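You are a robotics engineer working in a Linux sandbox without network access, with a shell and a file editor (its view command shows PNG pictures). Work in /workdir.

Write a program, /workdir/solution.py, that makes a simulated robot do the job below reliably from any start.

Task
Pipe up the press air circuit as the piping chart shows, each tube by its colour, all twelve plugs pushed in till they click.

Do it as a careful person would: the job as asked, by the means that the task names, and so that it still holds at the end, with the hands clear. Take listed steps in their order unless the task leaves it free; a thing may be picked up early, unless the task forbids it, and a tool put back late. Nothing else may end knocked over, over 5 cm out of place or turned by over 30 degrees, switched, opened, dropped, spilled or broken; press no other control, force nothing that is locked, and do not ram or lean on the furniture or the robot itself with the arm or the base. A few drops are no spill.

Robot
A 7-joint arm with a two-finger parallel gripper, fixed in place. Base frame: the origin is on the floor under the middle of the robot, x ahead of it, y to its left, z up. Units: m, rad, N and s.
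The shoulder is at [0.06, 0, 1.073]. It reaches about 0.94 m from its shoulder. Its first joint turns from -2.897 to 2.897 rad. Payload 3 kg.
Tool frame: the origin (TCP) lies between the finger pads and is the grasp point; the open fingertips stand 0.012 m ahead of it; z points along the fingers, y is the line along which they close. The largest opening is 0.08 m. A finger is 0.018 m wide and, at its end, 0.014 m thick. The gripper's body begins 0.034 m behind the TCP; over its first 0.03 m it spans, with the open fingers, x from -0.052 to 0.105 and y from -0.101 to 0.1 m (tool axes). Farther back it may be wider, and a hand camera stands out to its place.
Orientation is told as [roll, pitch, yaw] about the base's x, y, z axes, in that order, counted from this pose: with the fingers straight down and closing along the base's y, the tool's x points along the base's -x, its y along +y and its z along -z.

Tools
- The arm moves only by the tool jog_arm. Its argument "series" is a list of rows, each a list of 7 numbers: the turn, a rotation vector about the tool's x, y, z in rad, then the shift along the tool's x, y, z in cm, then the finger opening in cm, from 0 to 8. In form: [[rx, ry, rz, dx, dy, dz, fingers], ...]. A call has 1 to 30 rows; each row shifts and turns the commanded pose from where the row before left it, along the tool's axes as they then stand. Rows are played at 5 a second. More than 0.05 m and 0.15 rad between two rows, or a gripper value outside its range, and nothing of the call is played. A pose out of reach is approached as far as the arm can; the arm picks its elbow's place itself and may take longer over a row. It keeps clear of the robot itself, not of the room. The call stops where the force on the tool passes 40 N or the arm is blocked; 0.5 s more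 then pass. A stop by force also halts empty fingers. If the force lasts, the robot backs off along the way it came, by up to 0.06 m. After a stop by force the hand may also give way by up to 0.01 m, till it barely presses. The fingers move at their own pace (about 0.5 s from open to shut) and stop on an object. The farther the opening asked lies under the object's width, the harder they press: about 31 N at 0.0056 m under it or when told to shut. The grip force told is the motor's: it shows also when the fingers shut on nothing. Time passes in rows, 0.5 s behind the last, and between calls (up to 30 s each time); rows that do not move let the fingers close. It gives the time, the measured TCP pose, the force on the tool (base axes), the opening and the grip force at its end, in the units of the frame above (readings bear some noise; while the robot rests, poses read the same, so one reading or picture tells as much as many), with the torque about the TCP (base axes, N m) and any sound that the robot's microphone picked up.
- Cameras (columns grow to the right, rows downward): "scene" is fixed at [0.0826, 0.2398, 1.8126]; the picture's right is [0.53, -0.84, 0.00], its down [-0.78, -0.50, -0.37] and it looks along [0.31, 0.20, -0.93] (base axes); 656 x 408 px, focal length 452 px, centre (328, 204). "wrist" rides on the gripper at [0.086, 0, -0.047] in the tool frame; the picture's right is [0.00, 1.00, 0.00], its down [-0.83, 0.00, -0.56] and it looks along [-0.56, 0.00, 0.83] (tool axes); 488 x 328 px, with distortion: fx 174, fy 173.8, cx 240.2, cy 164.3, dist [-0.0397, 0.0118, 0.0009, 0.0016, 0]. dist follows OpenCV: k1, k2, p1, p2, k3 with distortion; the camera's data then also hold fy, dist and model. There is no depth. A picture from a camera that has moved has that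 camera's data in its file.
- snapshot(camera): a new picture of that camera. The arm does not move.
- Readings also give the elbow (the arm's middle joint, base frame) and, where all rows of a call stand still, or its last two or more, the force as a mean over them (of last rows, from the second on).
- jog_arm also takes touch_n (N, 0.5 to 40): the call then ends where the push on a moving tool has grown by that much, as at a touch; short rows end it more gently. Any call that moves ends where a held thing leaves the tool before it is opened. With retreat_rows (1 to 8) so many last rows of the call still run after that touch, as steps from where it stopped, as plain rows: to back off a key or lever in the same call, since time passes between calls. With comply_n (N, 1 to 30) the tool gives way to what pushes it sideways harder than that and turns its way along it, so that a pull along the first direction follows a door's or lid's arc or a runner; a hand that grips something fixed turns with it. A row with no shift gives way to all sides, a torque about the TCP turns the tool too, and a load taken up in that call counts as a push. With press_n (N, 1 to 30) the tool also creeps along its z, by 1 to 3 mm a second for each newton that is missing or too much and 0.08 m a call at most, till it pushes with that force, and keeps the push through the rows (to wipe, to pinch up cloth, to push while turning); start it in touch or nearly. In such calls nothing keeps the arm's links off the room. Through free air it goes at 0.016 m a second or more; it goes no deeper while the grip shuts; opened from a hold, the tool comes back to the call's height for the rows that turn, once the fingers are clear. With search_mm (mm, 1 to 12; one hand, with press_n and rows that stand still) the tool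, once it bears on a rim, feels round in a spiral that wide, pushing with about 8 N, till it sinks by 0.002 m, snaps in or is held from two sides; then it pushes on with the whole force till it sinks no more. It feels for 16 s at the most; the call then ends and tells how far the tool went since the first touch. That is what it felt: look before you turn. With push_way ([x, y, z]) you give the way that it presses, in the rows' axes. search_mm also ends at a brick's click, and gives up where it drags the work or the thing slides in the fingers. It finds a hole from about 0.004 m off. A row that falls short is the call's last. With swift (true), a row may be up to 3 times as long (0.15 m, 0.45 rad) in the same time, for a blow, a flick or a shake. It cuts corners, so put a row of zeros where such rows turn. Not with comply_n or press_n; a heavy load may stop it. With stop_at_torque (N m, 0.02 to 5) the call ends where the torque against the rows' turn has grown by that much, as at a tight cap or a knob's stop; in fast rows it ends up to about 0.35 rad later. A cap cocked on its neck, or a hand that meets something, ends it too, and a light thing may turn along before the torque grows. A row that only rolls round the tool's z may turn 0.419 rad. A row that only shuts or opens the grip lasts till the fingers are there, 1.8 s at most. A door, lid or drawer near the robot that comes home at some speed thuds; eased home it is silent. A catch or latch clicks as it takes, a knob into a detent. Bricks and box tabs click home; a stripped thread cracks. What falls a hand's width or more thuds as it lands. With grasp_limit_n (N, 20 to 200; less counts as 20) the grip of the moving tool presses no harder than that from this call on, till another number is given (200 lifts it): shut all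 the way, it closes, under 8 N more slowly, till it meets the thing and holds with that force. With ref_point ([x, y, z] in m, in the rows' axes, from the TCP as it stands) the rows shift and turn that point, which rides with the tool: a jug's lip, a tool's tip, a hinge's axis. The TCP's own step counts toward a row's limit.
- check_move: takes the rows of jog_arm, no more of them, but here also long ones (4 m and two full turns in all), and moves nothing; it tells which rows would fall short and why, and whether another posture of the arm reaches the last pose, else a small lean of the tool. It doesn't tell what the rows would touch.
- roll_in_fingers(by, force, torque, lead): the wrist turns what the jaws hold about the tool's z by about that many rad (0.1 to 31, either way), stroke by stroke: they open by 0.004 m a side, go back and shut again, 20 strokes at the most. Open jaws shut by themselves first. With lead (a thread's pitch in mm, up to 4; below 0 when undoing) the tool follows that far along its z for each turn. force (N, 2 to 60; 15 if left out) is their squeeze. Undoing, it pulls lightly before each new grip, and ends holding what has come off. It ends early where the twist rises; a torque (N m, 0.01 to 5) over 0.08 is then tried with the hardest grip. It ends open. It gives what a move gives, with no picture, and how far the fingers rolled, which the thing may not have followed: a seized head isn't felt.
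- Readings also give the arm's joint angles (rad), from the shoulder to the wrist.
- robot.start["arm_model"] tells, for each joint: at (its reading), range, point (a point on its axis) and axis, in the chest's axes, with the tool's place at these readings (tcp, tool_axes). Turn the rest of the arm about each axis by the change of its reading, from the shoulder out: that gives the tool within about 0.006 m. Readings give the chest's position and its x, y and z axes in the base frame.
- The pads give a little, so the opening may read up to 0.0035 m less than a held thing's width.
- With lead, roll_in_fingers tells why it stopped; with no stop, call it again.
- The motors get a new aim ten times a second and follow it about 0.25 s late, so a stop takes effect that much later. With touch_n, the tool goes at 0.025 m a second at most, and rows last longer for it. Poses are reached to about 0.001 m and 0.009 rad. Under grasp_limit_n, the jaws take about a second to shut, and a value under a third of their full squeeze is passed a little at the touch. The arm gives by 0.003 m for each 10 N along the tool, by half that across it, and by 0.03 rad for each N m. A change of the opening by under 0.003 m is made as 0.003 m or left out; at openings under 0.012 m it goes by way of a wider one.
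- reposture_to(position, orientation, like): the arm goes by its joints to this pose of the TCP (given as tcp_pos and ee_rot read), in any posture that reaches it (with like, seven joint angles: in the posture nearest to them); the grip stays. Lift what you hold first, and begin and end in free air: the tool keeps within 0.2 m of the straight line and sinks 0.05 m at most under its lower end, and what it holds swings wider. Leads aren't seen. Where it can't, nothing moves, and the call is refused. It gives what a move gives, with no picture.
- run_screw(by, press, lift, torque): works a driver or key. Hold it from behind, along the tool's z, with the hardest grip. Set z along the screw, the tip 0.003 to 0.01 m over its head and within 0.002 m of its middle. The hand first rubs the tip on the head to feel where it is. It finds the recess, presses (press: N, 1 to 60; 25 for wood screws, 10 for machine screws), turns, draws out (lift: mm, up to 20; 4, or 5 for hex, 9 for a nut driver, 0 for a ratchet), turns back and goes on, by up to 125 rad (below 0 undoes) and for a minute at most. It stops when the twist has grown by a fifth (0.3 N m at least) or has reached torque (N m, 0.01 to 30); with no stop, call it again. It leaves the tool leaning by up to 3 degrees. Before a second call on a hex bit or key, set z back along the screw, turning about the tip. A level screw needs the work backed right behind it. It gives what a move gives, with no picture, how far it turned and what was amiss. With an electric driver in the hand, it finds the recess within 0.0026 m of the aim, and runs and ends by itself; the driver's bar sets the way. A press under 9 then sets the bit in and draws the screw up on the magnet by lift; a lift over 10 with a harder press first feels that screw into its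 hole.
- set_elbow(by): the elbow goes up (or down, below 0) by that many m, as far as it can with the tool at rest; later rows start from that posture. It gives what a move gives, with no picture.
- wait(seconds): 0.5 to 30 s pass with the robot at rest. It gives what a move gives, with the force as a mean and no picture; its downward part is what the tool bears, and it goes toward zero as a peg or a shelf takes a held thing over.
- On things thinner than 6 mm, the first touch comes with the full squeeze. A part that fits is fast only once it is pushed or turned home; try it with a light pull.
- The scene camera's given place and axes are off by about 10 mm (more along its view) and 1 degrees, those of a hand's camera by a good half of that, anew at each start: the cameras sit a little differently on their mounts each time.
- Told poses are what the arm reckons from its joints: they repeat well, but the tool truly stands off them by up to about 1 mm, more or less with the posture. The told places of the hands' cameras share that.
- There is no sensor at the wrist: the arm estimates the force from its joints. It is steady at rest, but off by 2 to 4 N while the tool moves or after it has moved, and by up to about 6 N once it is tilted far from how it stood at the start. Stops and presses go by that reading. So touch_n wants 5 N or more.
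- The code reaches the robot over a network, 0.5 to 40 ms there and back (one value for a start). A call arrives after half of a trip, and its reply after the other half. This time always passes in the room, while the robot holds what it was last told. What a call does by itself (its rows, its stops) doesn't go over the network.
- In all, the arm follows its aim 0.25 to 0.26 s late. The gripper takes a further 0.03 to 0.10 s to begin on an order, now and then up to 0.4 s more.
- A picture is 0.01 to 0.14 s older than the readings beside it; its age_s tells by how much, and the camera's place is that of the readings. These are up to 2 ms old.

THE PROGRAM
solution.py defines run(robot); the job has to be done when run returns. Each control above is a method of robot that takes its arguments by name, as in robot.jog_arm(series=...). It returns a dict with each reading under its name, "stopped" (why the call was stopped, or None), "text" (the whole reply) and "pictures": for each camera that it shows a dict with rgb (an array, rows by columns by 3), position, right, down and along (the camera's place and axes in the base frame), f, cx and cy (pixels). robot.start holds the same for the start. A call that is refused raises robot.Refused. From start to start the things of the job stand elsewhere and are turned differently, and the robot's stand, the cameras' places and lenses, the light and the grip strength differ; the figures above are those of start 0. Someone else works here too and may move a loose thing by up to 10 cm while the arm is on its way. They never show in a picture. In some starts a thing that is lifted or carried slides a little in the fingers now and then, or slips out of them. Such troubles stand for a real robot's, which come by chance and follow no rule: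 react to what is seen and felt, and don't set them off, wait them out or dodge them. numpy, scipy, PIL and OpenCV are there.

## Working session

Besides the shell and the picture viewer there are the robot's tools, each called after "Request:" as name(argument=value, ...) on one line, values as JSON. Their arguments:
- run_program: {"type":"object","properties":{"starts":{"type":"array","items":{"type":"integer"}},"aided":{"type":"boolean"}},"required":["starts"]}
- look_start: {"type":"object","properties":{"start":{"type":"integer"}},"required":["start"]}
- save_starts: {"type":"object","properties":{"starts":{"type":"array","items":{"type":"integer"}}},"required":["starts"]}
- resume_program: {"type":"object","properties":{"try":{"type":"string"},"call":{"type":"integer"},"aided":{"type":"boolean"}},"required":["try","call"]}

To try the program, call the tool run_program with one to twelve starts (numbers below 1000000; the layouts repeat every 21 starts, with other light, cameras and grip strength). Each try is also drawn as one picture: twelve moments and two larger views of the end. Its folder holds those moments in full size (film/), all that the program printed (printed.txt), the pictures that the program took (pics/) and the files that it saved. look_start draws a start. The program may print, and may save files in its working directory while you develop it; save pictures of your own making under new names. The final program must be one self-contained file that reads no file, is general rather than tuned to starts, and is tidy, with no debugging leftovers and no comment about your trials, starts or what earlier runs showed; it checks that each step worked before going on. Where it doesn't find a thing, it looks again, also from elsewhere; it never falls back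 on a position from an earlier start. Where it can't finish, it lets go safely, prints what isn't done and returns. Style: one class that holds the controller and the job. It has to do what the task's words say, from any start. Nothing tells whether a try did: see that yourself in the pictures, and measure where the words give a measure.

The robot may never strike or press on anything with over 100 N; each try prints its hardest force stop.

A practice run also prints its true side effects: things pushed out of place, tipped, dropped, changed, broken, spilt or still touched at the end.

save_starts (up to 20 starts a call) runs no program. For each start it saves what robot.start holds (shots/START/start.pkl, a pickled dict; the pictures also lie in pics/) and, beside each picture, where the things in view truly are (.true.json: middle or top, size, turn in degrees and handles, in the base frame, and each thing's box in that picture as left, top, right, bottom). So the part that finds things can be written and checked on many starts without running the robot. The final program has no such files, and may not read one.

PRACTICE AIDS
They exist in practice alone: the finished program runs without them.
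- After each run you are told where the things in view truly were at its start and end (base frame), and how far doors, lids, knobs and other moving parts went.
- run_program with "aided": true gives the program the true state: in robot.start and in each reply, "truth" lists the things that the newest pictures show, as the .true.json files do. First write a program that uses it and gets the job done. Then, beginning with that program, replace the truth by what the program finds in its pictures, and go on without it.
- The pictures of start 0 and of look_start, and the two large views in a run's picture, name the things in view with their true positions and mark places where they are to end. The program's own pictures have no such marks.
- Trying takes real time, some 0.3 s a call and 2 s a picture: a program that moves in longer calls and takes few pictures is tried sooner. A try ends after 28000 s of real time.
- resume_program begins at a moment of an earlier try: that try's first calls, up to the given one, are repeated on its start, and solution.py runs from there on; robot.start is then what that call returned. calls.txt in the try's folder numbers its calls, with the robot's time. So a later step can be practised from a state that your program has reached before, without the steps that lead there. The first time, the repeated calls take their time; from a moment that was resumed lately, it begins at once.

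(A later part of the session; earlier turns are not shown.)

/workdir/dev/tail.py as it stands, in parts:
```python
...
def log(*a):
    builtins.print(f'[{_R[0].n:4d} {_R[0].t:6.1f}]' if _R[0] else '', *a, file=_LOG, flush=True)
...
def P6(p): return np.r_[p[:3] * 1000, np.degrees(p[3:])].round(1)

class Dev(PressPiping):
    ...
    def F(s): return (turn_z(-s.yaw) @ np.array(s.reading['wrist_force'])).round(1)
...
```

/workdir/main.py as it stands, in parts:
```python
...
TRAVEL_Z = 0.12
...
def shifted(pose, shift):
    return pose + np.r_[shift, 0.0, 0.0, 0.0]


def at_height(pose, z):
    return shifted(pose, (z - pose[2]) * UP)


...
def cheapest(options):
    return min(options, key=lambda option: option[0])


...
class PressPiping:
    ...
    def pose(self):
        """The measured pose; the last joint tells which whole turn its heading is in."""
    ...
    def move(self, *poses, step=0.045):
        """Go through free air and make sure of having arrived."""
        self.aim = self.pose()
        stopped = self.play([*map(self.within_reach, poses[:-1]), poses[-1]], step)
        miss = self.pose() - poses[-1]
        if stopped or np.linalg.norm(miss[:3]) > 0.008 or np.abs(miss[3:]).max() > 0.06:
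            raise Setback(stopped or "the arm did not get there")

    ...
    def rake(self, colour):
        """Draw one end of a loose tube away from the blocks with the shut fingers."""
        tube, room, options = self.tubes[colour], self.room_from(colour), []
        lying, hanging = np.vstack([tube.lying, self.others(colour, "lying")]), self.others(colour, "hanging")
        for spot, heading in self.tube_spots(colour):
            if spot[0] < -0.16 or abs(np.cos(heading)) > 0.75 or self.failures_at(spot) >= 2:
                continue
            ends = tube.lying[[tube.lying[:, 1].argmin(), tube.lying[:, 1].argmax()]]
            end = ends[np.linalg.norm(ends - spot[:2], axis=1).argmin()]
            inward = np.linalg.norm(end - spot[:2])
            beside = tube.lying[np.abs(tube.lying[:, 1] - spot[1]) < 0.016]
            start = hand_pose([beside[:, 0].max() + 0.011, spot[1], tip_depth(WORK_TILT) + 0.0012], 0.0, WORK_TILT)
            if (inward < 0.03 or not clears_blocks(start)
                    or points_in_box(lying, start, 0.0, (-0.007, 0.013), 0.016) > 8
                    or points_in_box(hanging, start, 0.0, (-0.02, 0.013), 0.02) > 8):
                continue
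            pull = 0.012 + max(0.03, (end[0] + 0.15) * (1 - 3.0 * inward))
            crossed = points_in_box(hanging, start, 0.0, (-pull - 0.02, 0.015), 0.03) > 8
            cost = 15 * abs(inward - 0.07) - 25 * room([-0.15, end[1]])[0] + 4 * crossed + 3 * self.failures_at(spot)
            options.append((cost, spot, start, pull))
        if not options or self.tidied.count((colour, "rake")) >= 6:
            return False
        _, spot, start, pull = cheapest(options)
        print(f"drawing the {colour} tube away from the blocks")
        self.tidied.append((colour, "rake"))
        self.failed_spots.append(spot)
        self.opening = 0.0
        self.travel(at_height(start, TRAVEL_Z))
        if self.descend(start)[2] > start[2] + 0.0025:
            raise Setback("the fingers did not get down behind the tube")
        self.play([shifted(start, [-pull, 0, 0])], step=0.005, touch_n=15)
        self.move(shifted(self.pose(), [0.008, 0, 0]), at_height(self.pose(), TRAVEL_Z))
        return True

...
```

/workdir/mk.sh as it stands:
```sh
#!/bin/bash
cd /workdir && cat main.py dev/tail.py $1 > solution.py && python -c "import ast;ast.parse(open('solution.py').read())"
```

Request:
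run_program(starts=[20,1003,2024,31337,4711,90210,123456,778,65432,500001,8886,997])

```text
start 20: the program ran to its end; ended at 806 s after 549 calls; force stops 0; side effects: none; picture: runs/031_start20/film.png
truly, at the start (base frame, m): yellow air tube middle [0.397, 0.255, 0.744]; yellow plug middle [0.412, 0.408, 0.747], turned 173.0 degrees; yellow plug middle [0.382, 0.103, 0.747], turned -5.0 degrees; blue air tube middle [0.589, 0.362, 0.744]; blue plug middle [0.533, 0.505, 0.747], turned 22.0 degrees; blue plug middle [0.645, 0.219, 0.747], turned -160.0 degrees; red air tube middle [0.628, 0.214, 0.747]; red plug middle [0.633, 0.368, 0.747], turned 178.0 degrees; red plug middle [0.634, 0.061, 0.747], turned 3.0 degrees; green air tube middle [0.422, -0.234, 0.744]; green plug middle [0.425, -0.081, 0.747], turned -1.0 degrees; green plug middle [0.419, -0.388, 0.747], turned 178.0 degrees; black air tube middle [0.542, -0.202, 0.744]; black plug middle [0.48, -0.062, 0.747], turned 24.0 degrees; black plug middle [0.603, -0.343, 0.747], turned -157.0 degrees; white air tube middle [0.589, -0.101, 0.744]
truly, at the end (base frame, m): yellow air tube middle [0.592, 0.212, 0.768]; yellow plug middle [0.67, 0.145, 0.776], turned -67.0 degrees; yellow plug middle [0.67, 0.27, 0.776], turned -113.0 degrees; blue air tube middle [0.59, 0.076, 0.77]; blue plug middle [0.671, 0.031, 0.776], turned -102.0 degrees; blue plug middle [0.671, 0.109, 0.776], turned 91.0 degrees; red air tube middle [0.595, 0.26, 0.772]; red plug middle [0.67, 0.181, 0.776], turned 90.0 degrees; red plug middle [0.67, 0.33, 0.776], turned 83.0 degrees; green air tube middle [0.602, -0.214, 0.772]; green plug middle [0.671, -0.125, 0.776], turned -91.0 degrees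; green plug middle [0.67, -0.31, 0.776], turned -132.0 degrees; black air tube middle [0.591, -0.2, 0.767]; black plug middle [0.671, -0.25, 0.776], turned 78.0 degrees; black plug middle [0.671, -0.161, 0.776], turned 92.0 degrees; white air tube middle [0.59, -0.045, 0.77]
drawing the red tube away from the blocks
white plug clicked into tray valve P
white plug clicked into manifold TRAY
black plug clicked into tray cylinder IN
laying the black tube where its plugs are free
laying the black tube where its plugs are free
black plug clicked into tray valve B
green plug clicked into tray cylinder OUT
green plug clicked into tray valve A
yellow plug clicked into ram valve B
yellow plug clicked into ram cylinder UP
blue plug clicked into manifold RAM
blue plug clicked into ram valve P
red plug clicked into ram valve A
red plug clicked into ram cylinder DOWN
all twelve plugs are home

start 1003: the program ran to its end; ended at 721 s after 484 calls; force stops 0; side effects: none; picture: runs/031_start1003/film.png
truly, at the start (base frame, m): yellow air tube middle [0.099, 0.626, 0.744]; yellow plug middle [0.011, 0.752, 0.747], turned -146.0 degrees; yellow plug middle [0.187, 0.5, 0.747], turned 37.0 degrees; blue air tube middle [0.248, 0.54, 0.744]; blue plug middle [0.125, 0.633, 0.747], turned 52.0 degrees; blue plug middle [0.374, 0.453, 0.747], turned -123.0 degrees; red air tube middle [0.274, 0.696, 0.744]; red plug middle [0.198, 0.829, 0.747], turned -148.0 degrees; red plug middle [0.34, 0.558, 0.747], turned 23.0 degrees; green air tube middle [0.511, 0.19, 0.744]; green plug middle [0.405, 0.302, 0.747], turned 44.0 degrees; green plug middle [0.616, 0.078, 0.747], turned -138.0 degrees; black air tube middle [0.558, 0.351, 0.744]; black plug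 middle [0.429, 0.434, 0.747], turned 63.0 degrees; black plug middle [0.68, 0.258, 0.747], turned -135.0 degrees; white air tube middle [0.617, 0.303, 0.747]
truly, at the end (base frame, m): yellow air tube middle [0.269, 0.64, 0.768]; yellow plug middle [0.371, 0.647, 0.776], turned 120.0 degrees; yellow plug middle [0.283, 0.736, 0.776], turned 142.0 degrees; blue air tube middle [0.363, 0.54, 0.769]; blue plug middle [0.397, 0.622, 0.776], turned -45.0 degrees; blue plug middle [0.452, 0.566, 0.776], turned -62.0 degrees; red air tube middle [0.237, 0.675, 0.771]; red plug middle [0.346, 0.673, 0.776], turned 147.0 degrees; red plug middle [0.241, 0.778, 0.776], turned 137.0 degrees; green air tube middle [0.576, 0.345, 0.772]; green plug middle [0.563, 0.456, 0.776], turned -41.0 degrees; green plug middle [0.693, 0.326, 0.776], turned -92.0 degrees; black air tube middle [0.559, 0.346, 0.767]; black plug middle [0.588, 0.431, 0.776], turned -50.0 degrees; black plug middle [0.652, 0.368, 0.776], turned -127.0 degrees; white air tube middle [0.449, 0.455, 0.768]
drawing the red tube away from the blocks
drawing the black tube away from the blocks
white plug clicked into tray valve P
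white plug clicked into manifold TRAY
black plug clicked into tray cylinder IN
black plug clicked into tray valve B
green plug clicked into tray cylinder OUT
green plug clicked into tray valve A
blue plug clicked into manifold RAM
blue plug clicked into ram valve P
another tube is in the way at the red plug; looking again
yellow plug clicked into ram valve B
yellow plug clicked into ram cylinder UP
laying the red tube where its plugs are free
red plug clicked into ram valve A
red plug clicked into ram cylinder DOWN
all twelve plugs are home

start 2024: the program ran to its end; ended at 669 s after 473 calls; force stops 0; side effects: none; picture: runs/031_start2024/film.png
truly, at the start (base frame, m): yellow air tube middle [0.159, 0.706, 0.748]; yellow plug middle [0.008, 0.733, 0.747], turned 79.0 degrees; yellow plug middle [0.31, 0.683, 0.748], turned -72.0 degrees; blue air tube middle [0.116, 0.746, 0.745]; blue plug middle [-0.024, 0.81, 0.747], turned -115.0 degrees; blue plug middle [0.256, 0.684, 0.747], turned 65.0 degrees; red air tube middle [0.219, 0.602, 0.745]; red plug middle [0.133, 0.728, 0.75], turned 29.0 degrees; red plug middle [0.307, 0.475, 0.747], turned -144.0 degrees; green air tube middle [0.362, 0.316, 0.748]; green plug middle [0.219, 0.372, 0.747], turned -105.0 degrees; green plug middle [0.504, 0.258, 0.747], turned 61.0 degrees; black air tube middle [0.359, 0.327, 0.744]; black plug middle [0.283, 0.461, 0.747], turned 30.0 degrees; black plug middle [0.439, 0.196, 0.747], turned -148.0 degrees; white air tube middle [0.489, 0.459, 0.744]
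truly, at the end (base frame, m): yellow air tube middle [0.234, 0.674, 0.771]; yellow plug middle [0.336, 0.683, 0.776], turned -45.0 degrees; yellow plug middle [0.248, 0.771, 0.776], turned -46.0 degrees; blue air tube middle [0.328, 0.577, 0.77]; blue plug middle [0.417, 0.603, 0.776], turned 133.0 degrees; blue plug middle [0.361, 0.657, 0.776], turned 134.0 degrees; red air tube middle [0.202, 0.712, 0.769]; red plug middle [0.206, 0.814, 0.776], turned -45.0 degrees; red plug middle [0.311, 0.709, 0.776], turned -48.0 degrees; green air tube middle [0.546, 0.376, 0.77]; green plug middle [0.527, 0.492, 0.776], turned 140.0 degrees; green plug middle [0.657, 0.361, 0.776], turned 127.0 degrees; black air tube middle [0.524, 0.381, 0.775]; black plug middle [0.553, 0.467, 0.776], turned -57.0 degrees; black plug middle [0.616, 0.404, 0.776], turned -127.0 degrees; white air tube middle [0.413, 0.491, 0.768]
drawing the white tube away from the blocks
white plug clicked into tray valve P
white plug clicked into manifold TRAY
green plug clicked into tray cylinder OUT
laying the green tube where its plugs are free
green plug clicked into tray valve A
black plug clicked into tray cylinder IN
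black plug clicked into tray valve B
red plug clicked into ram valve A
red plug clicked into ram cylinder DOWN
yellow plug clicked into ram valve B
yellow plug clicked into ram cylinder UP
laying the blue tube where its plugs are free
blue plug clicked into manifold RAM
blue plug clicked into ram valve P
all twelve plugs are home

start 31337: the program ran to its end; ended at 652 s after 453 calls; force stops 0; side effects: none; picture: runs/031_start31337/film.png
truly, at the start (base frame, m): yellow air tube middle [0.172, 0.465, 0.744]; yellow plug middle [0.101, 0.601, 0.747], turned -154.0 degrees; yellow plug middle [0.243, 0.329, 0.747], turned 28.0 degrees; blue air tube middle [0.404, 0.375, 0.745]; blue plug middle [0.262, 0.434, 0.747], turned -113.0 degrees; blue plug middle [0.546, 0.316, 0.747], turned 51.0 degrees; red air tube middle [0.317, 0.581, 0.744]; red plug middle [0.2, 0.679, 0.747], turned -131.0 degrees; red plug middle [0.435, 0.482, 0.747], turned 50.0 degrees; green air tube middle [0.661, 0.097, 0.744]; green plug middle [0.55, 0.204, 0.747], turned 138.0 degrees; green plug middle [0.761, -0.019, 0.747], turned -174.0 degrees; black air tube middle [0.57, 0.271, 0.744]; black plug middle [0.466, 0.384, 0.747], turned 77.0 degrees; black plug middle [0.672, 0.156, 0.747], turned -140.0 degrees; white air tube middle [0.512, 0.114, 0.744]
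truly, at the end (base frame, m): yellow air tube middle [0.339, 0.498, 0.772]; yellow plug middle [0.443, 0.507, 0.776], turned 117.0 degrees; yellow plug middle [0.353, 0.594, 0.776], turned 133.0 degrees; blue air tube middle [0.434, 0.4, 0.769]; blue plug middle [0.523, 0.426, 0.776], turned 133.0 degrees; blue plug middle [0.467, 0.48, 0.776], turned 135.0 degrees; red air tube middle [0.307, 0.534, 0.769]; red plug middle [0.416, 0.531, 0.776], turned 122.0 degrees; red plug middle [0.311, 0.636, 0.776], turned 131.0 degrees; green air tube middle [0.647, 0.204, 0.776]; green plug middle [0.634, 0.316, 0.776], turned -46.0 degrees; green plug middle [0.763, 0.185, 0.776], turned 141.0 degrees; black air tube middle [0.638, 0.198, 0.769]; black plug middle [0.658, 0.29, 0.776], turned 138.0 degrees; black plug middle [0.722, 0.227, 0.776], turned 128.0 degrees; white air tube middle [0.519, 0.315, 0.769]
drawing the red tube away from the blocks
drawing the black tube away from the blocks
blue plug clicked into manifold RAM
blue plug clicked into ram valve P
red plug clicked into ram valve A
red plug clicked into ram cylinder DOWN
yellow plug clicked into ram valve B
yellow plug clicked into ram cylinder UP
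black plug clicked into tray cylinder IN
black plug clicked into tray valve B
white plug clicked into tray valve P
white plug clicked into manifold TRAY
green plug clicked into tray cylinder OUT
green plug clicked into tray valve A
all twelve plugs are home

start 4711: the program ran to its end; ended at 726 s after 487 calls; force stops 0; side effects: none; picture: runs/031_start4711/film.png
truly, at the start (base frame, m): yellow air tube middle [0.187, 0.353, 0.744]; yellow plug middle [0.062, 0.442, 0.747], turned -127.0 degrees; yellow plug middle [0.312, 0.263, 0.747], turned 55.0 degrees; blue air tube middle [0.166, 0.628, 0.744]; blue plug middle [0.084, 0.757, 0.747], turned 33.0 degrees; blue plug middle [0.249, 0.498, 0.747], turned -148.0 degrees; red air tube middle [0.302, 0.434, 0.744]; red plug middle [0.166, 0.506, 0.747], turned -119.0 degrees; red plug middle [0.438, 0.363, 0.747], turned 63.0 degrees; green air tube middle [0.458, 0.052, 0.744]; green plug middle [0.362, 0.173, 0.747], turned 39.0 degrees; green plug middle [0.553, -0.068, 0.747], turned -143.0 degrees; black air tube middle [0.602, 0.139, 0.744]; black plug middle [0.486, 0.239, 0.747], turned 50.0 degrees; black plug middle [0.718, 0.038, 0.747], turned -132.0 degrees; white air tube middle [0.553, 0.252, 0.744]
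truly, at the end (base frame, m): yellow air tube middle [0.268, 0.498, 0.771]; yellow plug middle [0.371, 0.506, 0.776], turned 133.0 degrees; yellow plug middle [0.283, 0.595, 0.776], turned 136.0 degrees; blue air tube middle [0.363, 0.4, 0.771]; blue plug middle [0.452, 0.425, 0.776], turned -41.0 degrees; blue plug middle [0.397, 0.481, 0.776], turned -33.0 degrees; red air tube middle [0.237, 0.534, 0.768]; red plug middle [0.345, 0.531, 0.776], turned 127.0 degrees; red plug middle [0.241, 0.637, 0.776], turned 137.0 degrees; green air tube middle [0.577, 0.204, 0.768]; green plug middle [0.693, 0.185, 0.776], turned 126.0 degrees; green plug middle [0.563, 0.315, 0.776], turned 141.0 degrees; black air tube middle [0.559, 0.204, 0.771]; black plug middle [0.588, 0.29, 0.776], turned -46.0 degrees; black plug middle [0.651, 0.227, 0.776], turned -107.0 degrees; white air tube middle [0.449, 0.315, 0.77]
drawing the blue tube away from the blocks
drawing the white tube away from the blocks
blue plug clicked into manifold RAM
blue plug clicked into ram valve P
red plug clicked into ram valve A
laying the red tube where its plugs are free
red plug clicked into ram cylinder DOWN
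yellow plug clicked into ram valve B
yellow plug clicked into ram cylinder UP
green plug clicked into tray cylinder OUT
green plug clicked into tray valve A
white plug clicked into tray valve P
white plug clicked into manifold TRAY
drawing the black tube away from the blocks
black plug clicked into tray cylinder IN
black plug clicked into tray valve B
all twelve plugs are home

start 90210: the program ran to its end; ended at 847 s after 577 calls; force stops 1, the hardest at 48 N; side effects: none; picture: runs/031_start90210/film.png
truly, at the start (base frame, m): yellow air tube middle [0.175, 0.536, 0.744]; yellow plug middle [0.072, 0.65, 0.747], turned -139.0 degrees; yellow plug middle [0.277, 0.421, 0.747], turned 42.0 degrees; blue air tube middle [0.344, 0.578, 0.745]; blue plug middle [0.2, 0.633, 0.747], turned -110.0 degrees; blue plug middle [0.485, 0.52, 0.747], turned 54.0 degrees; red air tube middle [0.422, 0.57, 0.744]; red plug middle [0.336, 0.697, 0.747], turned -147.0 degrees; red plug middle [0.508, 0.443, 0.747], turned 35.0 degrees; green air tube middle [0.546, 0.171, 0.744]; green plug middle [0.447, 0.288, 0.747], turned 44.0 degrees; green plug middle [0.64, 0.05, 0.747], turned -146.0 degrees; black air tube middle [0.697, 0.287, 0.744]; black plug middle [0.607, 0.41, 0.747], turned 37.0 degrees; black plug middle [0.788, 0.163, 0.747], turned -145.0 degrees; white air tube middle [0.496, 0.286, 0.744]
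truly, at the end (base frame, m): yellow air tube middle [0.341, 0.637, 0.769]; yellow plug middle [0.442, 0.648, 0.776], turned 123.0 degrees; yellow plug middle [0.354, 0.736, 0.776], turned 142.0 degrees; blue air tube middle [0.434, 0.541, 0.769]; blue plug middle [0.523, 0.567, 0.776], turned 127.0 degrees; blue plug middle [0.468, 0.622, 0.776], turned 135.0 degrees; red air tube middle [0.313, 0.67, 0.774]; red plug middle [0.311, 0.778, 0.776], turned 137.0 degrees; red plug middle [0.416, 0.673, 0.776], turned 134.0 degrees; green air tube middle [0.647, 0.346, 0.771]; green plug middle [0.763, 0.326, 0.776], turned 61.0 degrees; green plug middle [0.634, 0.457, 0.776], turned 137.0 degrees; black air tube middle [0.63, 0.345, 0.769]; black plug middle [0.658, 0.431, 0.776], turned -43.0 degrees; black plug middle [0.722, 0.368, 0.776], turned -129.0 degrees; white air tube middle [0.519, 0.456, 0.77]
drawing the red tube away from the blocks
black plug clicked into tray cylinder IN
laying the black tube where its plugs are free
laying the black tube where its plugs are free
laying the black tube where its plugs are free
blue plug clicked into manifold RAM
laying the blue tube where its plugs are free
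blue plug clicked into ram valve P
white plug clicked into tray valve P
white plug clicked into manifold TRAY
green plug clicked into tray cylinder OUT
green plug clicked into tray valve A
black plug clicked into tray valve B
yellow plug clicked into ram valve B
yellow plug clicked into ram cylinder UP
drawing the red tube away from the blocks
stopped in row 4: the force on the tool passed its limit at 48 N (the readings are from after the stop); the commanded pose is now the measured one; looking again
laying the red tube where its plugs are free
red plug clicked into ram valve A
red plug clicked into ram cylinder DOWN
all twelve plugs are home

start 123456: the program ran to its end; ended at 724 s after 504 calls; force stops 0; side effects: none; picture: runs/031_start123456/film.png
truly, at the start (base frame, m): yellow air tube middle [0.123, 0.554, 0.744]; yellow plug middle [0.015, 0.663, 0.747], turned -136.0 degrees; blue air tube middle [0.192, 0.684, 0.744]; blue plug middle [0.059, 0.761, 0.747], turned 60.0 degrees; blue plug middle [0.325, 0.608, 0.747], turned -121.0 degrees; red air tube middle [0.323, 0.725, 0.744]; red plug middle [0.227, 0.846, 0.747], turned -142.0 degrees; red plug middle [0.419, 0.605, 0.747], turned 39.0 degrees; green air tube middle [0.607, 0.226, 0.744]; green plug middle [0.549, 0.368, 0.747], turned 22.0 degrees; green plug middle [0.664, 0.083, 0.747], turned -159.0 degrees; black air tube middle [0.51, 0.292, 0.744]; black plug middle [0.41, 0.408, 0.747], turned 41.0 degrees; black plug middle [0.61, 0.176, 0.747], turned -140.0 degrees; white air tube middle [0.563, 0.402, 0.744]; white plug middle [0.473, 0.526, 0.747], turned 36.0 degrees
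truly, at the end (base frame, m): yellow air tube middle [0.304, 0.675, 0.769]; yellow plug middle [0.407, 0.683, 0.776], turned 104.0 degrees; yellow plug middle [0.319, 0.772, 0.776], turned 139.0 degrees; blue air tube middle [0.399, 0.577, 0.768]; blue plug middle [0.488, 0.602, 0.776], turned -22.0 degrees; blue plug middle [0.433, 0.658, 0.776], turned 173.0 degrees; red air tube middle [0.279, 0.705, 0.772]; red plug middle [0.382, 0.709, 0.776], turned -55.0 degrees; red plug middle [0.277, 0.814, 0.775], turned -33.0 degrees; green air tube middle [0.613, 0.38, 0.773]; green plug middle [0.598, 0.491, 0.776], turned 132.0 degrees; green plug middle [0.729, 0.362, 0.776], turned 135.0 degrees; black air tube middle [0.594, 0.383, 0.767]; black plug middle [0.686, 0.403, 0.776], turned -13.0 degrees; black plug middle [0.624, 0.467, 0.776], turned 139.0 degrees; white air tube middle [0.483, 0.49, 0.769]
drawing the red tube away from the blocks
drawing the red tube away from the blocks
white plug clicked into tray valve P
white plug clicked into manifold TRAY
blue plug clicked into manifold RAM
blue plug clicked into ram valve P
black plug clicked into tray cylinder IN
black plug clicked into tray valve B
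green plug clicked into tray cylinder OUT
green plug clicked into tray valve A
yellow plug clicked into ram valve B
yellow plug clicked into ram cylinder UP
laying the red tube where its plugs are free
red plug clicked into ram valve A
red plug clicked into ram cylinder DOWN
all twelve plugs are home

start 778: the program ran to its end; ended at 692 s after 475 calls; force stops 0; side effects: none; picture: runs/031_start778/film.png
truly, at the start (base frame, m): yellow air tube middle [0.482, 0.428, 0.744]; yellow plug middle [0.52, 0.577, 0.747], turned 165.0 degrees; yellow plug middle [0.444, 0.279, 0.747], turned -14.0 degrees; blue air tube middle [0.409, 0.323, 0.744]; blue plug middle [0.439, 0.474, 0.747], turned -11.0 degrees; blue plug middle [0.379, 0.173, 0.747], turned 168.0 degrees; red air tube middle [0.507, 0.264, 0.744]; red plug middle [0.553, 0.41, 0.747], turned 162.0 degrees; red plug middle [0.46, 0.117, 0.747], turned -17.0 degrees; green air tube middle [0.402, -0.135, 0.744]; green plug middle [0.394, 0.019, 0.747], turned 3.0 degrees; green plug middle [0.409, -0.288, 0.747], turned -178.0 degrees; black air tube middle [0.567, -0.214, 0.744]; black plug middle [0.553, -0.061, 0.747], turned 7.0 degrees; black plug middle [0.576, -0.367, 0.747], turned -179.0 degrees; white air tube middle [0.583, -0.067, 0.747]
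truly, at the end (base frame, m): yellow air tube middle [0.592, 0.312, 0.77]; yellow plug middle [0.67, 0.245, 0.776], turned 75.0 degrees; yellow plug middle [0.671, 0.37, 0.775], turned 104.0 degrees; blue air tube middle [0.59, 0.176, 0.77]; blue plug middle [0.671, 0.131, 0.776], turned -85.0 degrees; blue plug middle [0.67, 0.209, 0.776], turned 67.0 degrees; red air tube middle [0.596, 0.36, 0.768]; red plug middle [0.67, 0.281, 0.776], turned 41.0 degrees; red plug middle [0.671, 0.43, 0.776], turned 81.0 degrees; green air tube middle [0.602, -0.114, 0.773]; green plug middle [0.671, -0.025, 0.777], turned -106.0 degrees; green plug middle [0.671, -0.21, 0.776], turned -175.0 degrees; black air tube middle [0.59, -0.1, 0.767]; black plug middle [0.671, -0.061, 0.776], turned -89.0 degrees; black plug middle [0.671, -0.15, 0.776], turned 151.0 degrees; white air tube middle [0.589, 0.054, 0.77]
white plug clicked into tray valve P
white plug clicked into manifold TRAY
black plug clicked into tray cylinder IN
another tube is in the way at the black plug; looking again
laying the black tube where its plugs are free
black plug clicked into tray valve B
green plug clicked into tray cylinder OUT
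green plug clicked into tray valve A
blue plug clicked into manifold RAM
blue plug clicked into ram valve P
red plug clicked into ram valve A
red plug clicked into ram cylinder DOWN
yellow plug clicked into ram valve B
yellow plug clicked into ram cylinder UP
all twelve plugs are home

start 65432: the program ran to its end; ended at 706 s after 502 calls; force stops 0; side effects: none; picture: runs/031_start65432/film.png
truly, at the start (base frame, m): yellow air tube middle [0.102, 0.657, 0.744]; yellow plug middle [-0.026, 0.742, 0.747], turned -125.0 degrees; yellow plug middle [0.23, 0.573, 0.747], turned 57.0 degrees; blue air tube middle [0.122, 0.548, 0.744]; blue plug middle [0.018, 0.661, 0.747], turned 43.0 degrees; blue plug middle [0.226, 0.435, 0.747], turned -138.0 degrees; red air tube middle [0.161, 0.68, 0.744]; red plug middle [0.039, 0.773, 0.747], turned -128.0 degrees; red plug middle [0.283, 0.587, 0.747], turned 53.0 degrees; green air tube middle [0.341, 0.238, 0.744]; green plug middle [0.237, 0.352, 0.747], turned 43.0 degrees; green plug middle [0.444, 0.125, 0.747], turned -139.0 degrees; black air tube middle [0.584, 0.226, 0.744]; black plug middle [0.462, 0.32, 0.747], turned 53.0 degrees; black plug middle [0.705, 0.132, 0.747], turned -129.0 degrees; white air tube middle [0.451, 0.27, 0.744]
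truly, at the end (base frame, m): yellow air tube middle [0.233, 0.604, 0.772]; yellow plug middle [0.336, 0.612, 0.776], turned 132.0 degrees; yellow plug middle [0.248, 0.701, 0.776], turned 126.0 degrees; blue air tube middle [0.328, 0.506, 0.767]; blue plug middle [0.417, 0.531, 0.776], turned -33.0 degrees; blue plug middle [0.362, 0.587, 0.775], turned -110.0 degrees; red air tube middle [0.202, 0.64, 0.768]; red plug middle [0.311, 0.638, 0.776], turned 122.0 degrees; red plug middle [0.206, 0.743, 0.776], turned 140.0 degrees; green air tube middle [0.541, 0.31, 0.773]; green plug middle [0.658, 0.291, 0.776], turned 142.0 degrees; green plug middle [0.528, 0.422, 0.776], turned 136.0 degrees; black air tube middle [0.524, 0.311, 0.767]; black plug middle [0.615, 0.332, 0.776], turned 118.0 degrees; black plug middle [0.552, 0.396, 0.776], turned 142.0 degrees; white air tube middle [0.413, 0.42, 0.768]
red plug clicked into ram valve A
red plug clicked into ram cylinder DOWN
yellow plug clicked into ram valve B
yellow plug clicked into ram cylinder UP
black plug clicked into tray cylinder IN
laying the black tube where its plugs are free
black plug clicked into tray valve B
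blue plug clicked into manifold RAM
blue plug clicked into ram valve P
white plug clicked into tray valve P
laying the white tube where its plugs are free
white plug clicked into manifold TRAY
green plug clicked into tray cylinder OUT
green plug clicked into tray valve A
all twelve plugs are home

start 500001: the program ran to its end; ended at 618 s after 434 calls; force stops 0; side effects: none; picture: runs/031_start500001/film.png
truly, at the start (base frame, m): yellow air tube middle [0.166, 0.618, 0.744]; yellow plug middle [0.098, 0.756, 0.747], turned 27.0 degrees; yellow plug middle [0.241, 0.484, 0.747], turned -152.0 degrees; blue air tube middle [0.283, 0.521, 0.744]; blue plug middle [0.221, 0.661, 0.747], turned 20.0 degrees; blue plug middle [0.36, 0.388, 0.747], turned -147.0 degrees; red air tube middle [0.392, 0.636, 0.744]; red plug middle [0.278, 0.739, 0.747], turned -133.0 degrees; red plug middle [0.506, 0.534, 0.747], turned 48.0 degrees; green air tube middle [0.512, 0.327, 0.744]; green plug middle [0.444, 0.465, 0.747], turned 26.0 degrees; green plug middle [0.578, 0.188, 0.747], turned -159.0 degrees; black air tube middle [0.653, 0.214, 0.745]; black plug middle [0.517, 0.285, 0.747], turned 45.0 degrees; black plug middle [0.792, 0.149, 0.747], turned -114.0 degrees; white air tube middle [0.582, 0.254, 0.747]
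truly, at the end (base frame, m): yellow air tube middle [0.339, 0.639, 0.771]; yellow plug middle [0.442, 0.647, 0.776], turned 137.0 degrees; yellow plug middle [0.353, 0.736, 0.776], turned 136.0 degrees; blue air tube middle [0.434, 0.541, 0.768]; blue plug middle [0.468, 0.622, 0.776], turned -43.0 degrees; blue plug middle [0.523, 0.567, 0.776], turned -115.0 degrees; red air tube middle [0.308, 0.676, 0.769]; red plug middle [0.417, 0.673, 0.776], turned 116.0 degrees; red plug middle [0.312, 0.779, 0.776], turned 134.0 degrees; green air tube middle [0.647, 0.345, 0.773]; green plug middle [0.633, 0.457, 0.776], turned -46.0 degrees; green plug middle [0.764, 0.326, 0.776], turned -174.0 degrees; black air tube middle [0.629, 0.346, 0.767]; black plug middle [0.658, 0.431, 0.776], turned -48.0 degrees; black plug middle [0.722, 0.368, 0.776], turned -48.0 degrees; white air tube middle [0.519, 0.455, 0.768]
drawing the red tube away from the blocks
white plug clicked into tray valve P
white plug clicked into manifold TRAY
black plug clicked into tray cylinder IN
black plug clicked into tray valve B
green plug clicked into tray cylinder OUT
green plug clicked into tray valve A
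blue plug clicked into manifold RAM
blue plug clicked into ram valve P
red plug clicked into ram valve A
red plug clicked into ram cylinder DOWN
yellow plug clicked into ram valve B
yellow plug clicked into ram cylinder UP
all twelve plugs are home

start 8886: the program ran to its end; ended at 744 s after 498 calls; force stops 0; side effects: none; picture: runs/031_start8886/film.png
truly, at the start (base frame, m): yellow air tube middle [0.258, 0.539, 0.744]; yellow plug middle [0.116, 0.599, 0.747], turned -110.0 degrees; yellow plug middle [0.391, 0.465, 0.747], turned 56.0 degrees; blue air tube middle [0.153, 0.513, 0.744]; blue plug middle [0.057, 0.633, 0.747], turned 39.0 degrees; blue plug middle [0.248, 0.392, 0.747], turned -142.0 degrees; red air tube middle [0.193, 0.597, 0.748]; red plug middle [0.123, 0.734, 0.747], turned 25.0 degrees; red plug middle [0.265, 0.461, 0.747], turned -150.0 degrees; green air tube middle [0.404, 0.211, 0.744]; green plug middle [0.295, 0.319, 0.747], turned 46.0 degrees; green plug middle [0.513, 0.103, 0.747], turned -136.0 degrees; black air tube middle [0.49, 0.278, 0.744]; black plug middle [0.386, 0.391, 0.747], turned 43.0 degrees; black plug middle [0.593, 0.165, 0.747], turned -139.0 degrees; white air tube middle [0.556, 0.37, 0.744]
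truly, at the end (base frame, m): yellow air tube middle [0.269, 0.639, 0.773]; yellow plug middle [0.372, 0.647, 0.776], turned 135.0 degrees; yellow plug middle [0.283, 0.736, 0.776], turned 134.0 degrees; blue air tube middle [0.363, 0.54, 0.768]; blue plug middle [0.397, 0.622, 0.776], turned -38.0 degrees; blue plug middle [0.452, 0.566, 0.776], turned -166.0 degrees; red air tube middle [0.242, 0.671, 0.77]; red plug middle [0.347, 0.674, 0.776], turned -46.0 degrees; red plug middle [0.241, 0.778, 0.775], turned -44.0 degrees; green air tube middle [0.576, 0.345, 0.773]; green plug middle [0.693, 0.326, 0.776], turned 132.0 degrees; green plug middle [0.563, 0.456, 0.776], turned 135.0 degrees; black air tube middle [0.559, 0.347, 0.767]; black plug middle [0.652, 0.369, 0.776], turned 132.0 degrees; black plug middle [0.588, 0.431, 0.776], turned 138.0 degrees; white air tube middle [0.448, 0.455, 0.767]
drawing the white tube away from the blocks
black plug clicked into tray cylinder IN
black plug clicked into tray valve B
red plug clicked into ram valve A
laying the red tube where its plugs are free
laying the red tube where its plugs are free
laying the red tube where its plugs are free
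green plug clicked into tray cylinder OUT
green plug clicked into tray valve A
blue plug clicked into manifold RAM
blue plug clicked into ram valve P
red plug clicked into ram cylinder DOWN
white plug clicked into tray valve P
white plug clicked into manifold TRAY
yellow plug clicked into ram valve B
yellow plug clicked into ram cylinder UP
all twelve plugs are home

start 997: the program ran to its end; ended at 704 s after 503 calls; force stops 0; side effects: none; picture: runs/031_start997/film.png
truly, at the start (base frame, m): yellow air tube middle [0.178, 0.462, 0.744]; yellow plug middle [0.054, 0.552, 0.747], turned -127.0 degrees; yellow plug middle [0.302, 0.371, 0.747], turned 54.0 degrees; blue air tube middle [0.321, 0.525, 0.744]; blue plug middle [0.233, 0.651, 0.747], turned 35.0 degrees; blue plug middle [0.409, 0.4, 0.747], turned -147.0 degrees; red air tube middle [0.287, 0.617, 0.745]; red plug middle [0.232, 0.761, 0.747], turned -158.0 degrees; red plug middle [0.34, 0.474, 0.747], turned 2.0 degrees; green air tube middle [0.464, 0.272, 0.744]; green plug middle [0.363, 0.388, 0.747], turned 45.0 degrees; green plug middle [0.555, 0.15, 0.747], turned -161.0 degrees; black air tube middle [0.552, 0.201, 0.748]; black plug middle [0.4, 0.22, 0.747], turned -92.0 degrees; black plug middle [0.704, 0.176, 0.747], turned 76.0 degrees; white air tube middle [0.596, 0.328, 0.744]
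truly, at the end (base frame, m): yellow air tube middle [0.305, 0.605, 0.769]; yellow plug middle [0.319, 0.701, 0.776], turned -42.0 degrees; yellow plug middle [0.407, 0.612, 0.776], turned -135.0 degrees; blue air tube middle [0.398, 0.505, 0.769]; blue plug middle [0.432, 0.586, 0.776], turned -52.0 degrees; blue plug middle [0.488, 0.531, 0.776], turned -143.0 degrees; red air tube middle [0.279, 0.634, 0.774]; red plug middle [0.381, 0.637, 0.776], turned -56.0 degrees; red plug middle [0.277, 0.744, 0.776], turned -44.0 degrees; green air tube middle [0.612, 0.31, 0.772]; green plug middle [0.728, 0.291, 0.776], turned 124.0 degrees; green plug middle [0.598, 0.421, 0.776], turned 134.0 degrees; black air tube middle [0.594, 0.311, 0.766]; black plug middle [0.623, 0.396, 0.776], turned 126.0 degrees; black plug middle [0.686, 0.332, 0.776], turned 139.0 degrees; white air tube middle [0.484, 0.42, 0.768]
drawing the white tube away from the blocks
black plug clicked into tray cylinder IN
black plug clicked into tray valve B
green plug clicked into tray cylinder OUT
green plug clicked into tray valve A
yellow plug clicked into ram valve B
yellow plug clicked into ram cylinder UP
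white plug clicked into tray valve P
white plug clicked into manifold TRAY
blue plug clicked into manifold RAM
blue plug clicked into ram valve P
laying the red tube where its plugs are free
red plug clicked into ram valve A
red plug clicked into ram cylinder DOWN
all twelve plugs are home
```

```bash
cd /workdir && ls runs/031_start90210 runs/031_start90210/film | head -40; ls runs/031_start90210/pics | tail -12; grep -n -i "stop\|limit" runs/031_start90210/calls.txt | cut -c1-250 | head; head -5 runs/031_start90210/calls.txt | cut -c1-250
```

```text
runs/031_start90210:
calls.txt
film
film.png
pics
printed.txt
solution.py

runs/031_start90210/film:
00_0s.png
01_39s.png
02_68s.png
03_103s.png
04_150s.png
05_190s.png
06_269s.png
07_339s.png
08_474s.png
09_662s.png
10_736s.png
11_847s.png
597_wrist.json
597_wrist.png
620_wrist.json
620_wrist.png
622_wrist.json
622_wrist.png
624_wrist.json
624_wrist.png
626_wrist.json
626_wrist.png
628_wrist.json
628_wrist.png
1 3.0 s jog_arm
2 3.0 s snapshot
3 3.2 s snapshot
4 5.7 s jog_arm
5 5.8 s snapshot
```

View /workdir/runs/031_start90210/film.png

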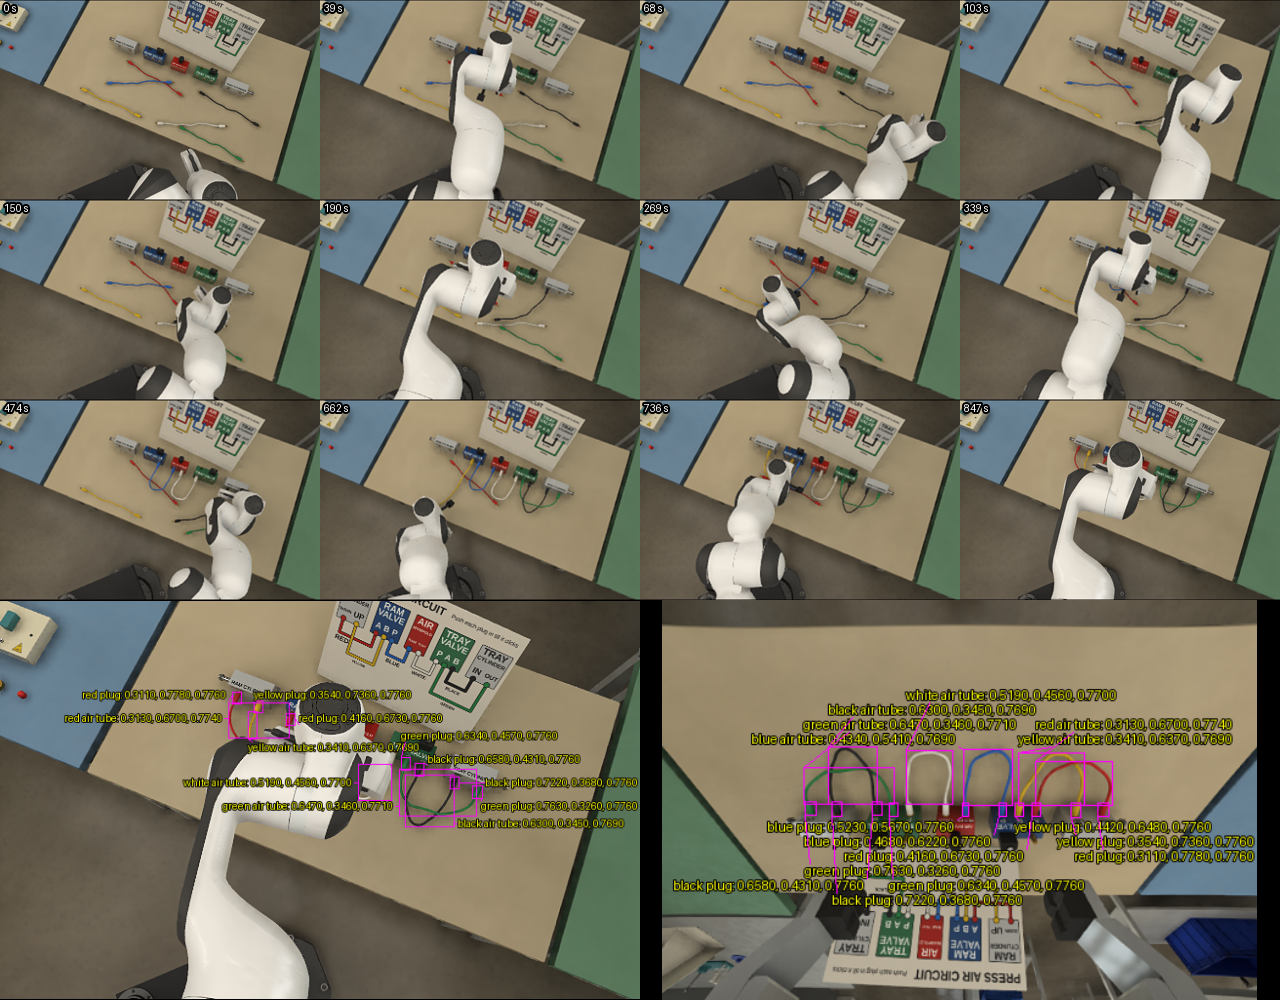

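```bash
cd /workdir && awk '$2>700 && $2<765' runs/031_start90210/calls.txt | tr '\n' ';'; echo; ls runs/031_start90210/pics | grep png | tr '\n' ' '; cat dev/pics.py
```

```text
481 702.8 s jog_arm;482 704.7 s jog_arm;483 709.2 s jog_arm;484 713.9 s jog_arm;485 715.5 s jog_arm;486 716.8 s jog_arm;487 717.7 s jog_arm;488 720.5 s jog_arm;489 720.5 s snapshot;490 723.0 s jog_arm;491 723.0 s snapshot;492 725.5 s jog_arm;493 725.6 s snapshot;494 731.1 s jog_arm;495 731.1 s snapshot;496 732.5 s jog_arm;497 732.5 s snapshot;498 734.0 s jog_arm;499 736.4 s jog_arm;500 737.7 s jog_arm;501 741.0 s jog_arm;502 743.5 s jog_arm;503 744.9 s jog_arm;504 746.0 s jog_arm;505 750.1 s jog_arm;506 750.1 s snapshot;507 752.6 s jog_arm;508 752.7 s snapshot;509 755.2 s jog_arm;510 755.2 s snapshot;511 760.3 s jog_arm;512 760.3 s snapshot;513 761.6 s jog_arm;514 761.6 s snapshot;515 763.4 s jog_arm;
000_scene.png 000_wrist.png 002_wrist.png 003_wrist.png 006_wrist.png 008_wrist.png 011_wrist.png 013_wrist.png 015_wrist.png 018_wrist.png 020_wrist.png 022_wrist.png 025_wrist.png 027_wrist.png 030_wrist.png 032_wrist.png 035_wrist.png 037_wrist.png 046_wrist.png 049_wrist.png 051_wrist.png 054_wrist.png 056_wrist.png 085_wrist.png 088_wrist.png 090_wrist.png 092_wrist.png 095_wrist.png 097_wrist.png 108_wrist.png 110_wrist.png 113_wrist.png 115_wrist.png 118_wrist.png 120_wrist.png 130_wrist.png 133_wrist.png 135_wrist.png 137_wrist.png 140_wrist.png 142_wrist.png 156_wrist.png 158_wrist.png 161_wrist.png 163_wrist.png 165_wrist.png 167_wrist.png 195_wrist.png 197_wrist.png 199_wrist.png 202_wrist.png 204_wrist.png 206_wrist.png 208_wrist.png 221_wrist.png 223_wrist.png 225_wrist.png 227_wrist.png 229_wrist.png 232_wrist.png 234_wrist.png 258_wrist.png 260_wrist.png 263_wrist.png 265_wrist.png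 267_wrist.png 269_wrist.png 303_wrist.png 305_wrist.png 307_wrist.png 310_wrist.png 312_wrist.png 314_wrist.png 316_wrist.png 338_wrist.png 340_wrist.png 342_wrist.png 345_wrist.png 347_wrist.png 349_wrist.png 374_wrist.png 376_wrist.png 378_wrist.png 380_wrist.png 383_wrist.png 385_wrist.png 410_wrist.png 412_wrist.png 414_wrist.png 416_wrist.png 418_wrist.png 420_wrist.png 443_wrist.png 445_wrist.png 447_wrist.png 449_wrist.png 452_wrist.png 491_wrist.png 493_wrist.png 495_wrist.png 497_wrist.png 500_wrist.png 502_wrist.png 524_wrist.png 526_wrist.png 529_wrist.png 538_wrist.png 540_wrist.png 542_wrist.png 544_wrist.png 546_wrist.png 556_wrist.png 558_wrist.png 560_wrist.png 562_wrist.png 564_wrist.png 587_wrist.png 589_wrist.png 591_wrist.png 593_wrist.png 595_wrist.png 597_wrist.png 620_wrist.png 622_wrist.png 624_wrist.png 626_wrist.png 628_wrist.png import cv2, numpy as np, glob, sys, os
d=sys.argv[1]
snaps=[int(l.split()[0]) for l in open(f'runs/{d}/calls.txt') if 'snapshot' in l]
files=sorted(glob.glob(f'runs/{d}/pics/*_wrist.png'),key=lambda f:int(os.path.basename(f).split('_')[0]))[1:]
m=dict(zip(snaps[-len(files):],files))
ims=[]
for n in map(int,sys.argv[2:]):
    i=cv2.resize(cv2.imread(m[n]),None,fx=1.3,fy=1.3,interpolation=cv2.INTER_CUBIC); cv2.putText(i,str(n),(5,20),0,0.7,(0,0,255),2); ims.append(i)
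if len(ims)%2: ims.append(0*ims[0])
cv2.imwrite('v/b.png',np.vstack([np.hstack(ims[i:i+2]) for i in range(0,len(ims),2)]))
```

```bash
cd /workdir && awk '$1>=468 && $1<=490' runs/031_start90210/calls.txt | tr '\n' ';'; python - <<'E'
import cv2,numpy as np
ims=[]
for n in (526,529,540,542):
    i=cv2.imread(f'/workdir/runs/031_start90210/pics/{n}_wrist.png'); i=cv2.resize(i,None,fx=1.5,fy=1.5,interpolation=cv2.INTER_CUBIC); cv2.putText(i,str(n),(5,20),0,0.7,(0,0,255),2); ims.append(i)
cv2.imwrite('/workdir/v/b.png',np.vstack([np.hstack(ims[:2]),np.hstack(ims[2:])]))
E
```

```text
468 684.3 s jog_arm;469 685.0 s jog_arm;470 685.8 s jog_arm;471 686.5 s jog_arm;472 687.2 s jog_arm;473 688.5 s jog_arm;474 689.6 s jog_arm;475 692.4 s jog_arm;476 692.4 s snapshot;477 694.9 s jog_arm;478 694.9 s snapshot;479 697.5 s jog_arm;480 697.5 s snapshot;481 702.8 s jog_arm;482 704.7 s jog_arm;483 709.2 s jog_arm;484 713.9 s jog_arm;485 715.5 s jog_arm;486 716.8 s jog_arm;487 717.7 s jog_arm;488 720.5 s jog_arm;489 720.5 s snapshot;490 723.0 s jog_arm;
```

View /workdir/v/b.png

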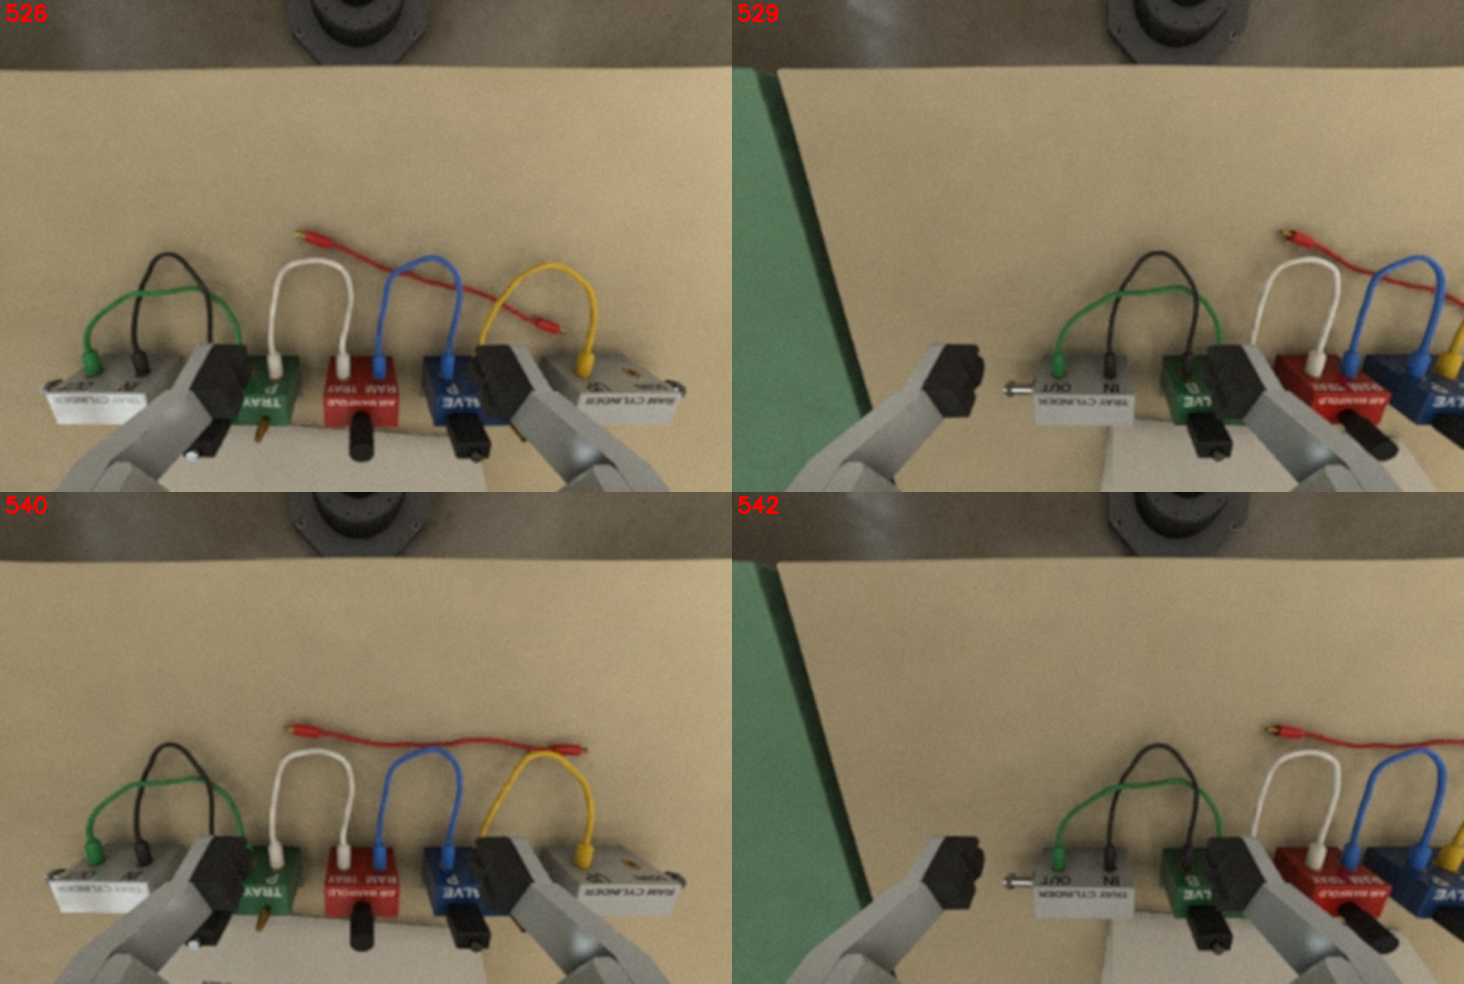

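```bash
cd /workdir && python - <<'E'
s=open('main.py').read()
def rep(a,b):
    global s
    assert s.count(a)==1,(s.count(a),a)
    s=s.replace(a,b)
rep('''        """Draw one end of a loose tube away from the blocks with the shut fingers."""
''','''        """Draw one end of a loose tube away from the blocks with the shut fingers.

        Where the stroke runs into a hanging tube, the fingers go all the way back before they rise, so as not to hook it.
        """
'''.replace("Where the stroke runs into a hanging tube, the fingers go all the way back before they rise, so as not to hook it.",
            "If the stroke runs into a hanging tube, the fingers go back before they rise, so as not to hook it."))
rep("options.append((cost, spot, start, pull))","options.append((cost, spot, start, pull, crossed))")
rep("_, spot, start, pull = cheapest(options)","_, spot, start, pull, crossed = cheapest(options)")
rep('''        self.move(shifted(self.pose(), [0.008, 0, 0]), at_height(self.pose(), TRAVEL_Z))
''','''        back = start if crossed else shifted(self.pose(), [0.008, 0, 0])
        self.move(back, back, at_height(back, TRAVEL_Z), step=0.02)
''')
open('main.py','w').write(s)
E
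sed -n '/def rake/,/def tube_grasps/p' main.py
cat > dev/e4.py <<'E'
_Dev = Dev
class Raker(_Dev):
    def rake(s, colour):
        s.raking = True
        try: return super().rake(colour)
        finally: s.raking = False
    def play(s, poses, step=0.045, **o):
        r = super().play(poses, step, **o)
        if getattr(s, 'raking', False): log(' RAKE', P6(s.pose()), s.F(), (r or '')[:80])
        return r
Dev = Raker
E
./mk.sh dev/e4.py
```

```text
    def rake(self, colour):
        """Draw one end of a loose tube away from the blocks with the shut fingers.

        If the stroke runs into a hanging tube, the fingers go back before they rise, so as not to hook it.
        """
        tube, room, options = self.tubes[colour], self.room_from(colour), []
        lying, hanging = np.vstack([tube.lying, self.others(colour, "lying")]), self.others(colour, "hanging")
        for spot, heading in self.tube_spots(colour):
            if spot[0] < -0.16 or abs(np.cos(heading)) > 0.75 or self.failures_at(spot) >= 2:
                continue
            ends = tube.lying[[tube.lying[:, 1].argmin(), tube.lying[:, 1].argmax()]]
            end = ends[np.linalg.norm(ends - spot[:2], axis=1).argmin()]
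            inward = np.linalg.norm(end - spot[:2])
            beside = tube.lying[np.abs(tube.lying[:, 1] - spot[1]) < 0.016]
            start = hand_pose([beside[:, 0].max() + 0.011, spot[1], tip_depth(WORK_TILT) + 0.0012], 0.0, WORK_TILT)
            if (inward < 0.03 or not clears_blocks(start)
                    or points_in_box(lying, start, 0.0, (-0.007, 0.013), 0.016) > 8
                    or points_in_box(hanging, start, 0.0, (-0.02, 0.013), 0.02) > 8):
                continue
            pull = 0.012 + max(0.03, (end[0] + 0.15) * (1 - 3.0 * inward))
            crossed = points_in_box(hanging, start, 0.0, (-pull - 0.02, 0.015), 0.03) > 8
            cost = 15 * abs(inward - 0.07) - 25 * room([-0.15, end[1]])[0] + 4 * crossed + 3 * self.failures_at(spot)
            options.append((cost, spot, start, pull, crossed))
        if not options or self.tidied.count((colour, "rake")) >= 6:
            return False
        _, spot, start, pull, crossed = cheapest(options)
        print(f"drawing the {colour} tube away from the blocks")
        self.tidied.append((colour, "rake"))
        self.failed_spots.append(spot)
        self.opening = 0.0
        self.travel(at_height(start, TRAVEL_Z))
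        if self.descend(start)[2] > start[2] + 0.0025:
            raise Setback("the fingers did not get down behind the tube")
        self.play([shifted(start, [-pull, 0, 0])], step=0.005, touch_n=15)
        back = start if crossed else shifted(self.pose(), [0.008, 0, 0])
        self.move(back, back, at_height(back, TRAVEL_Z), step=0.02)
        return True

    def tube_grasps(self, colour, spot, heading):
```

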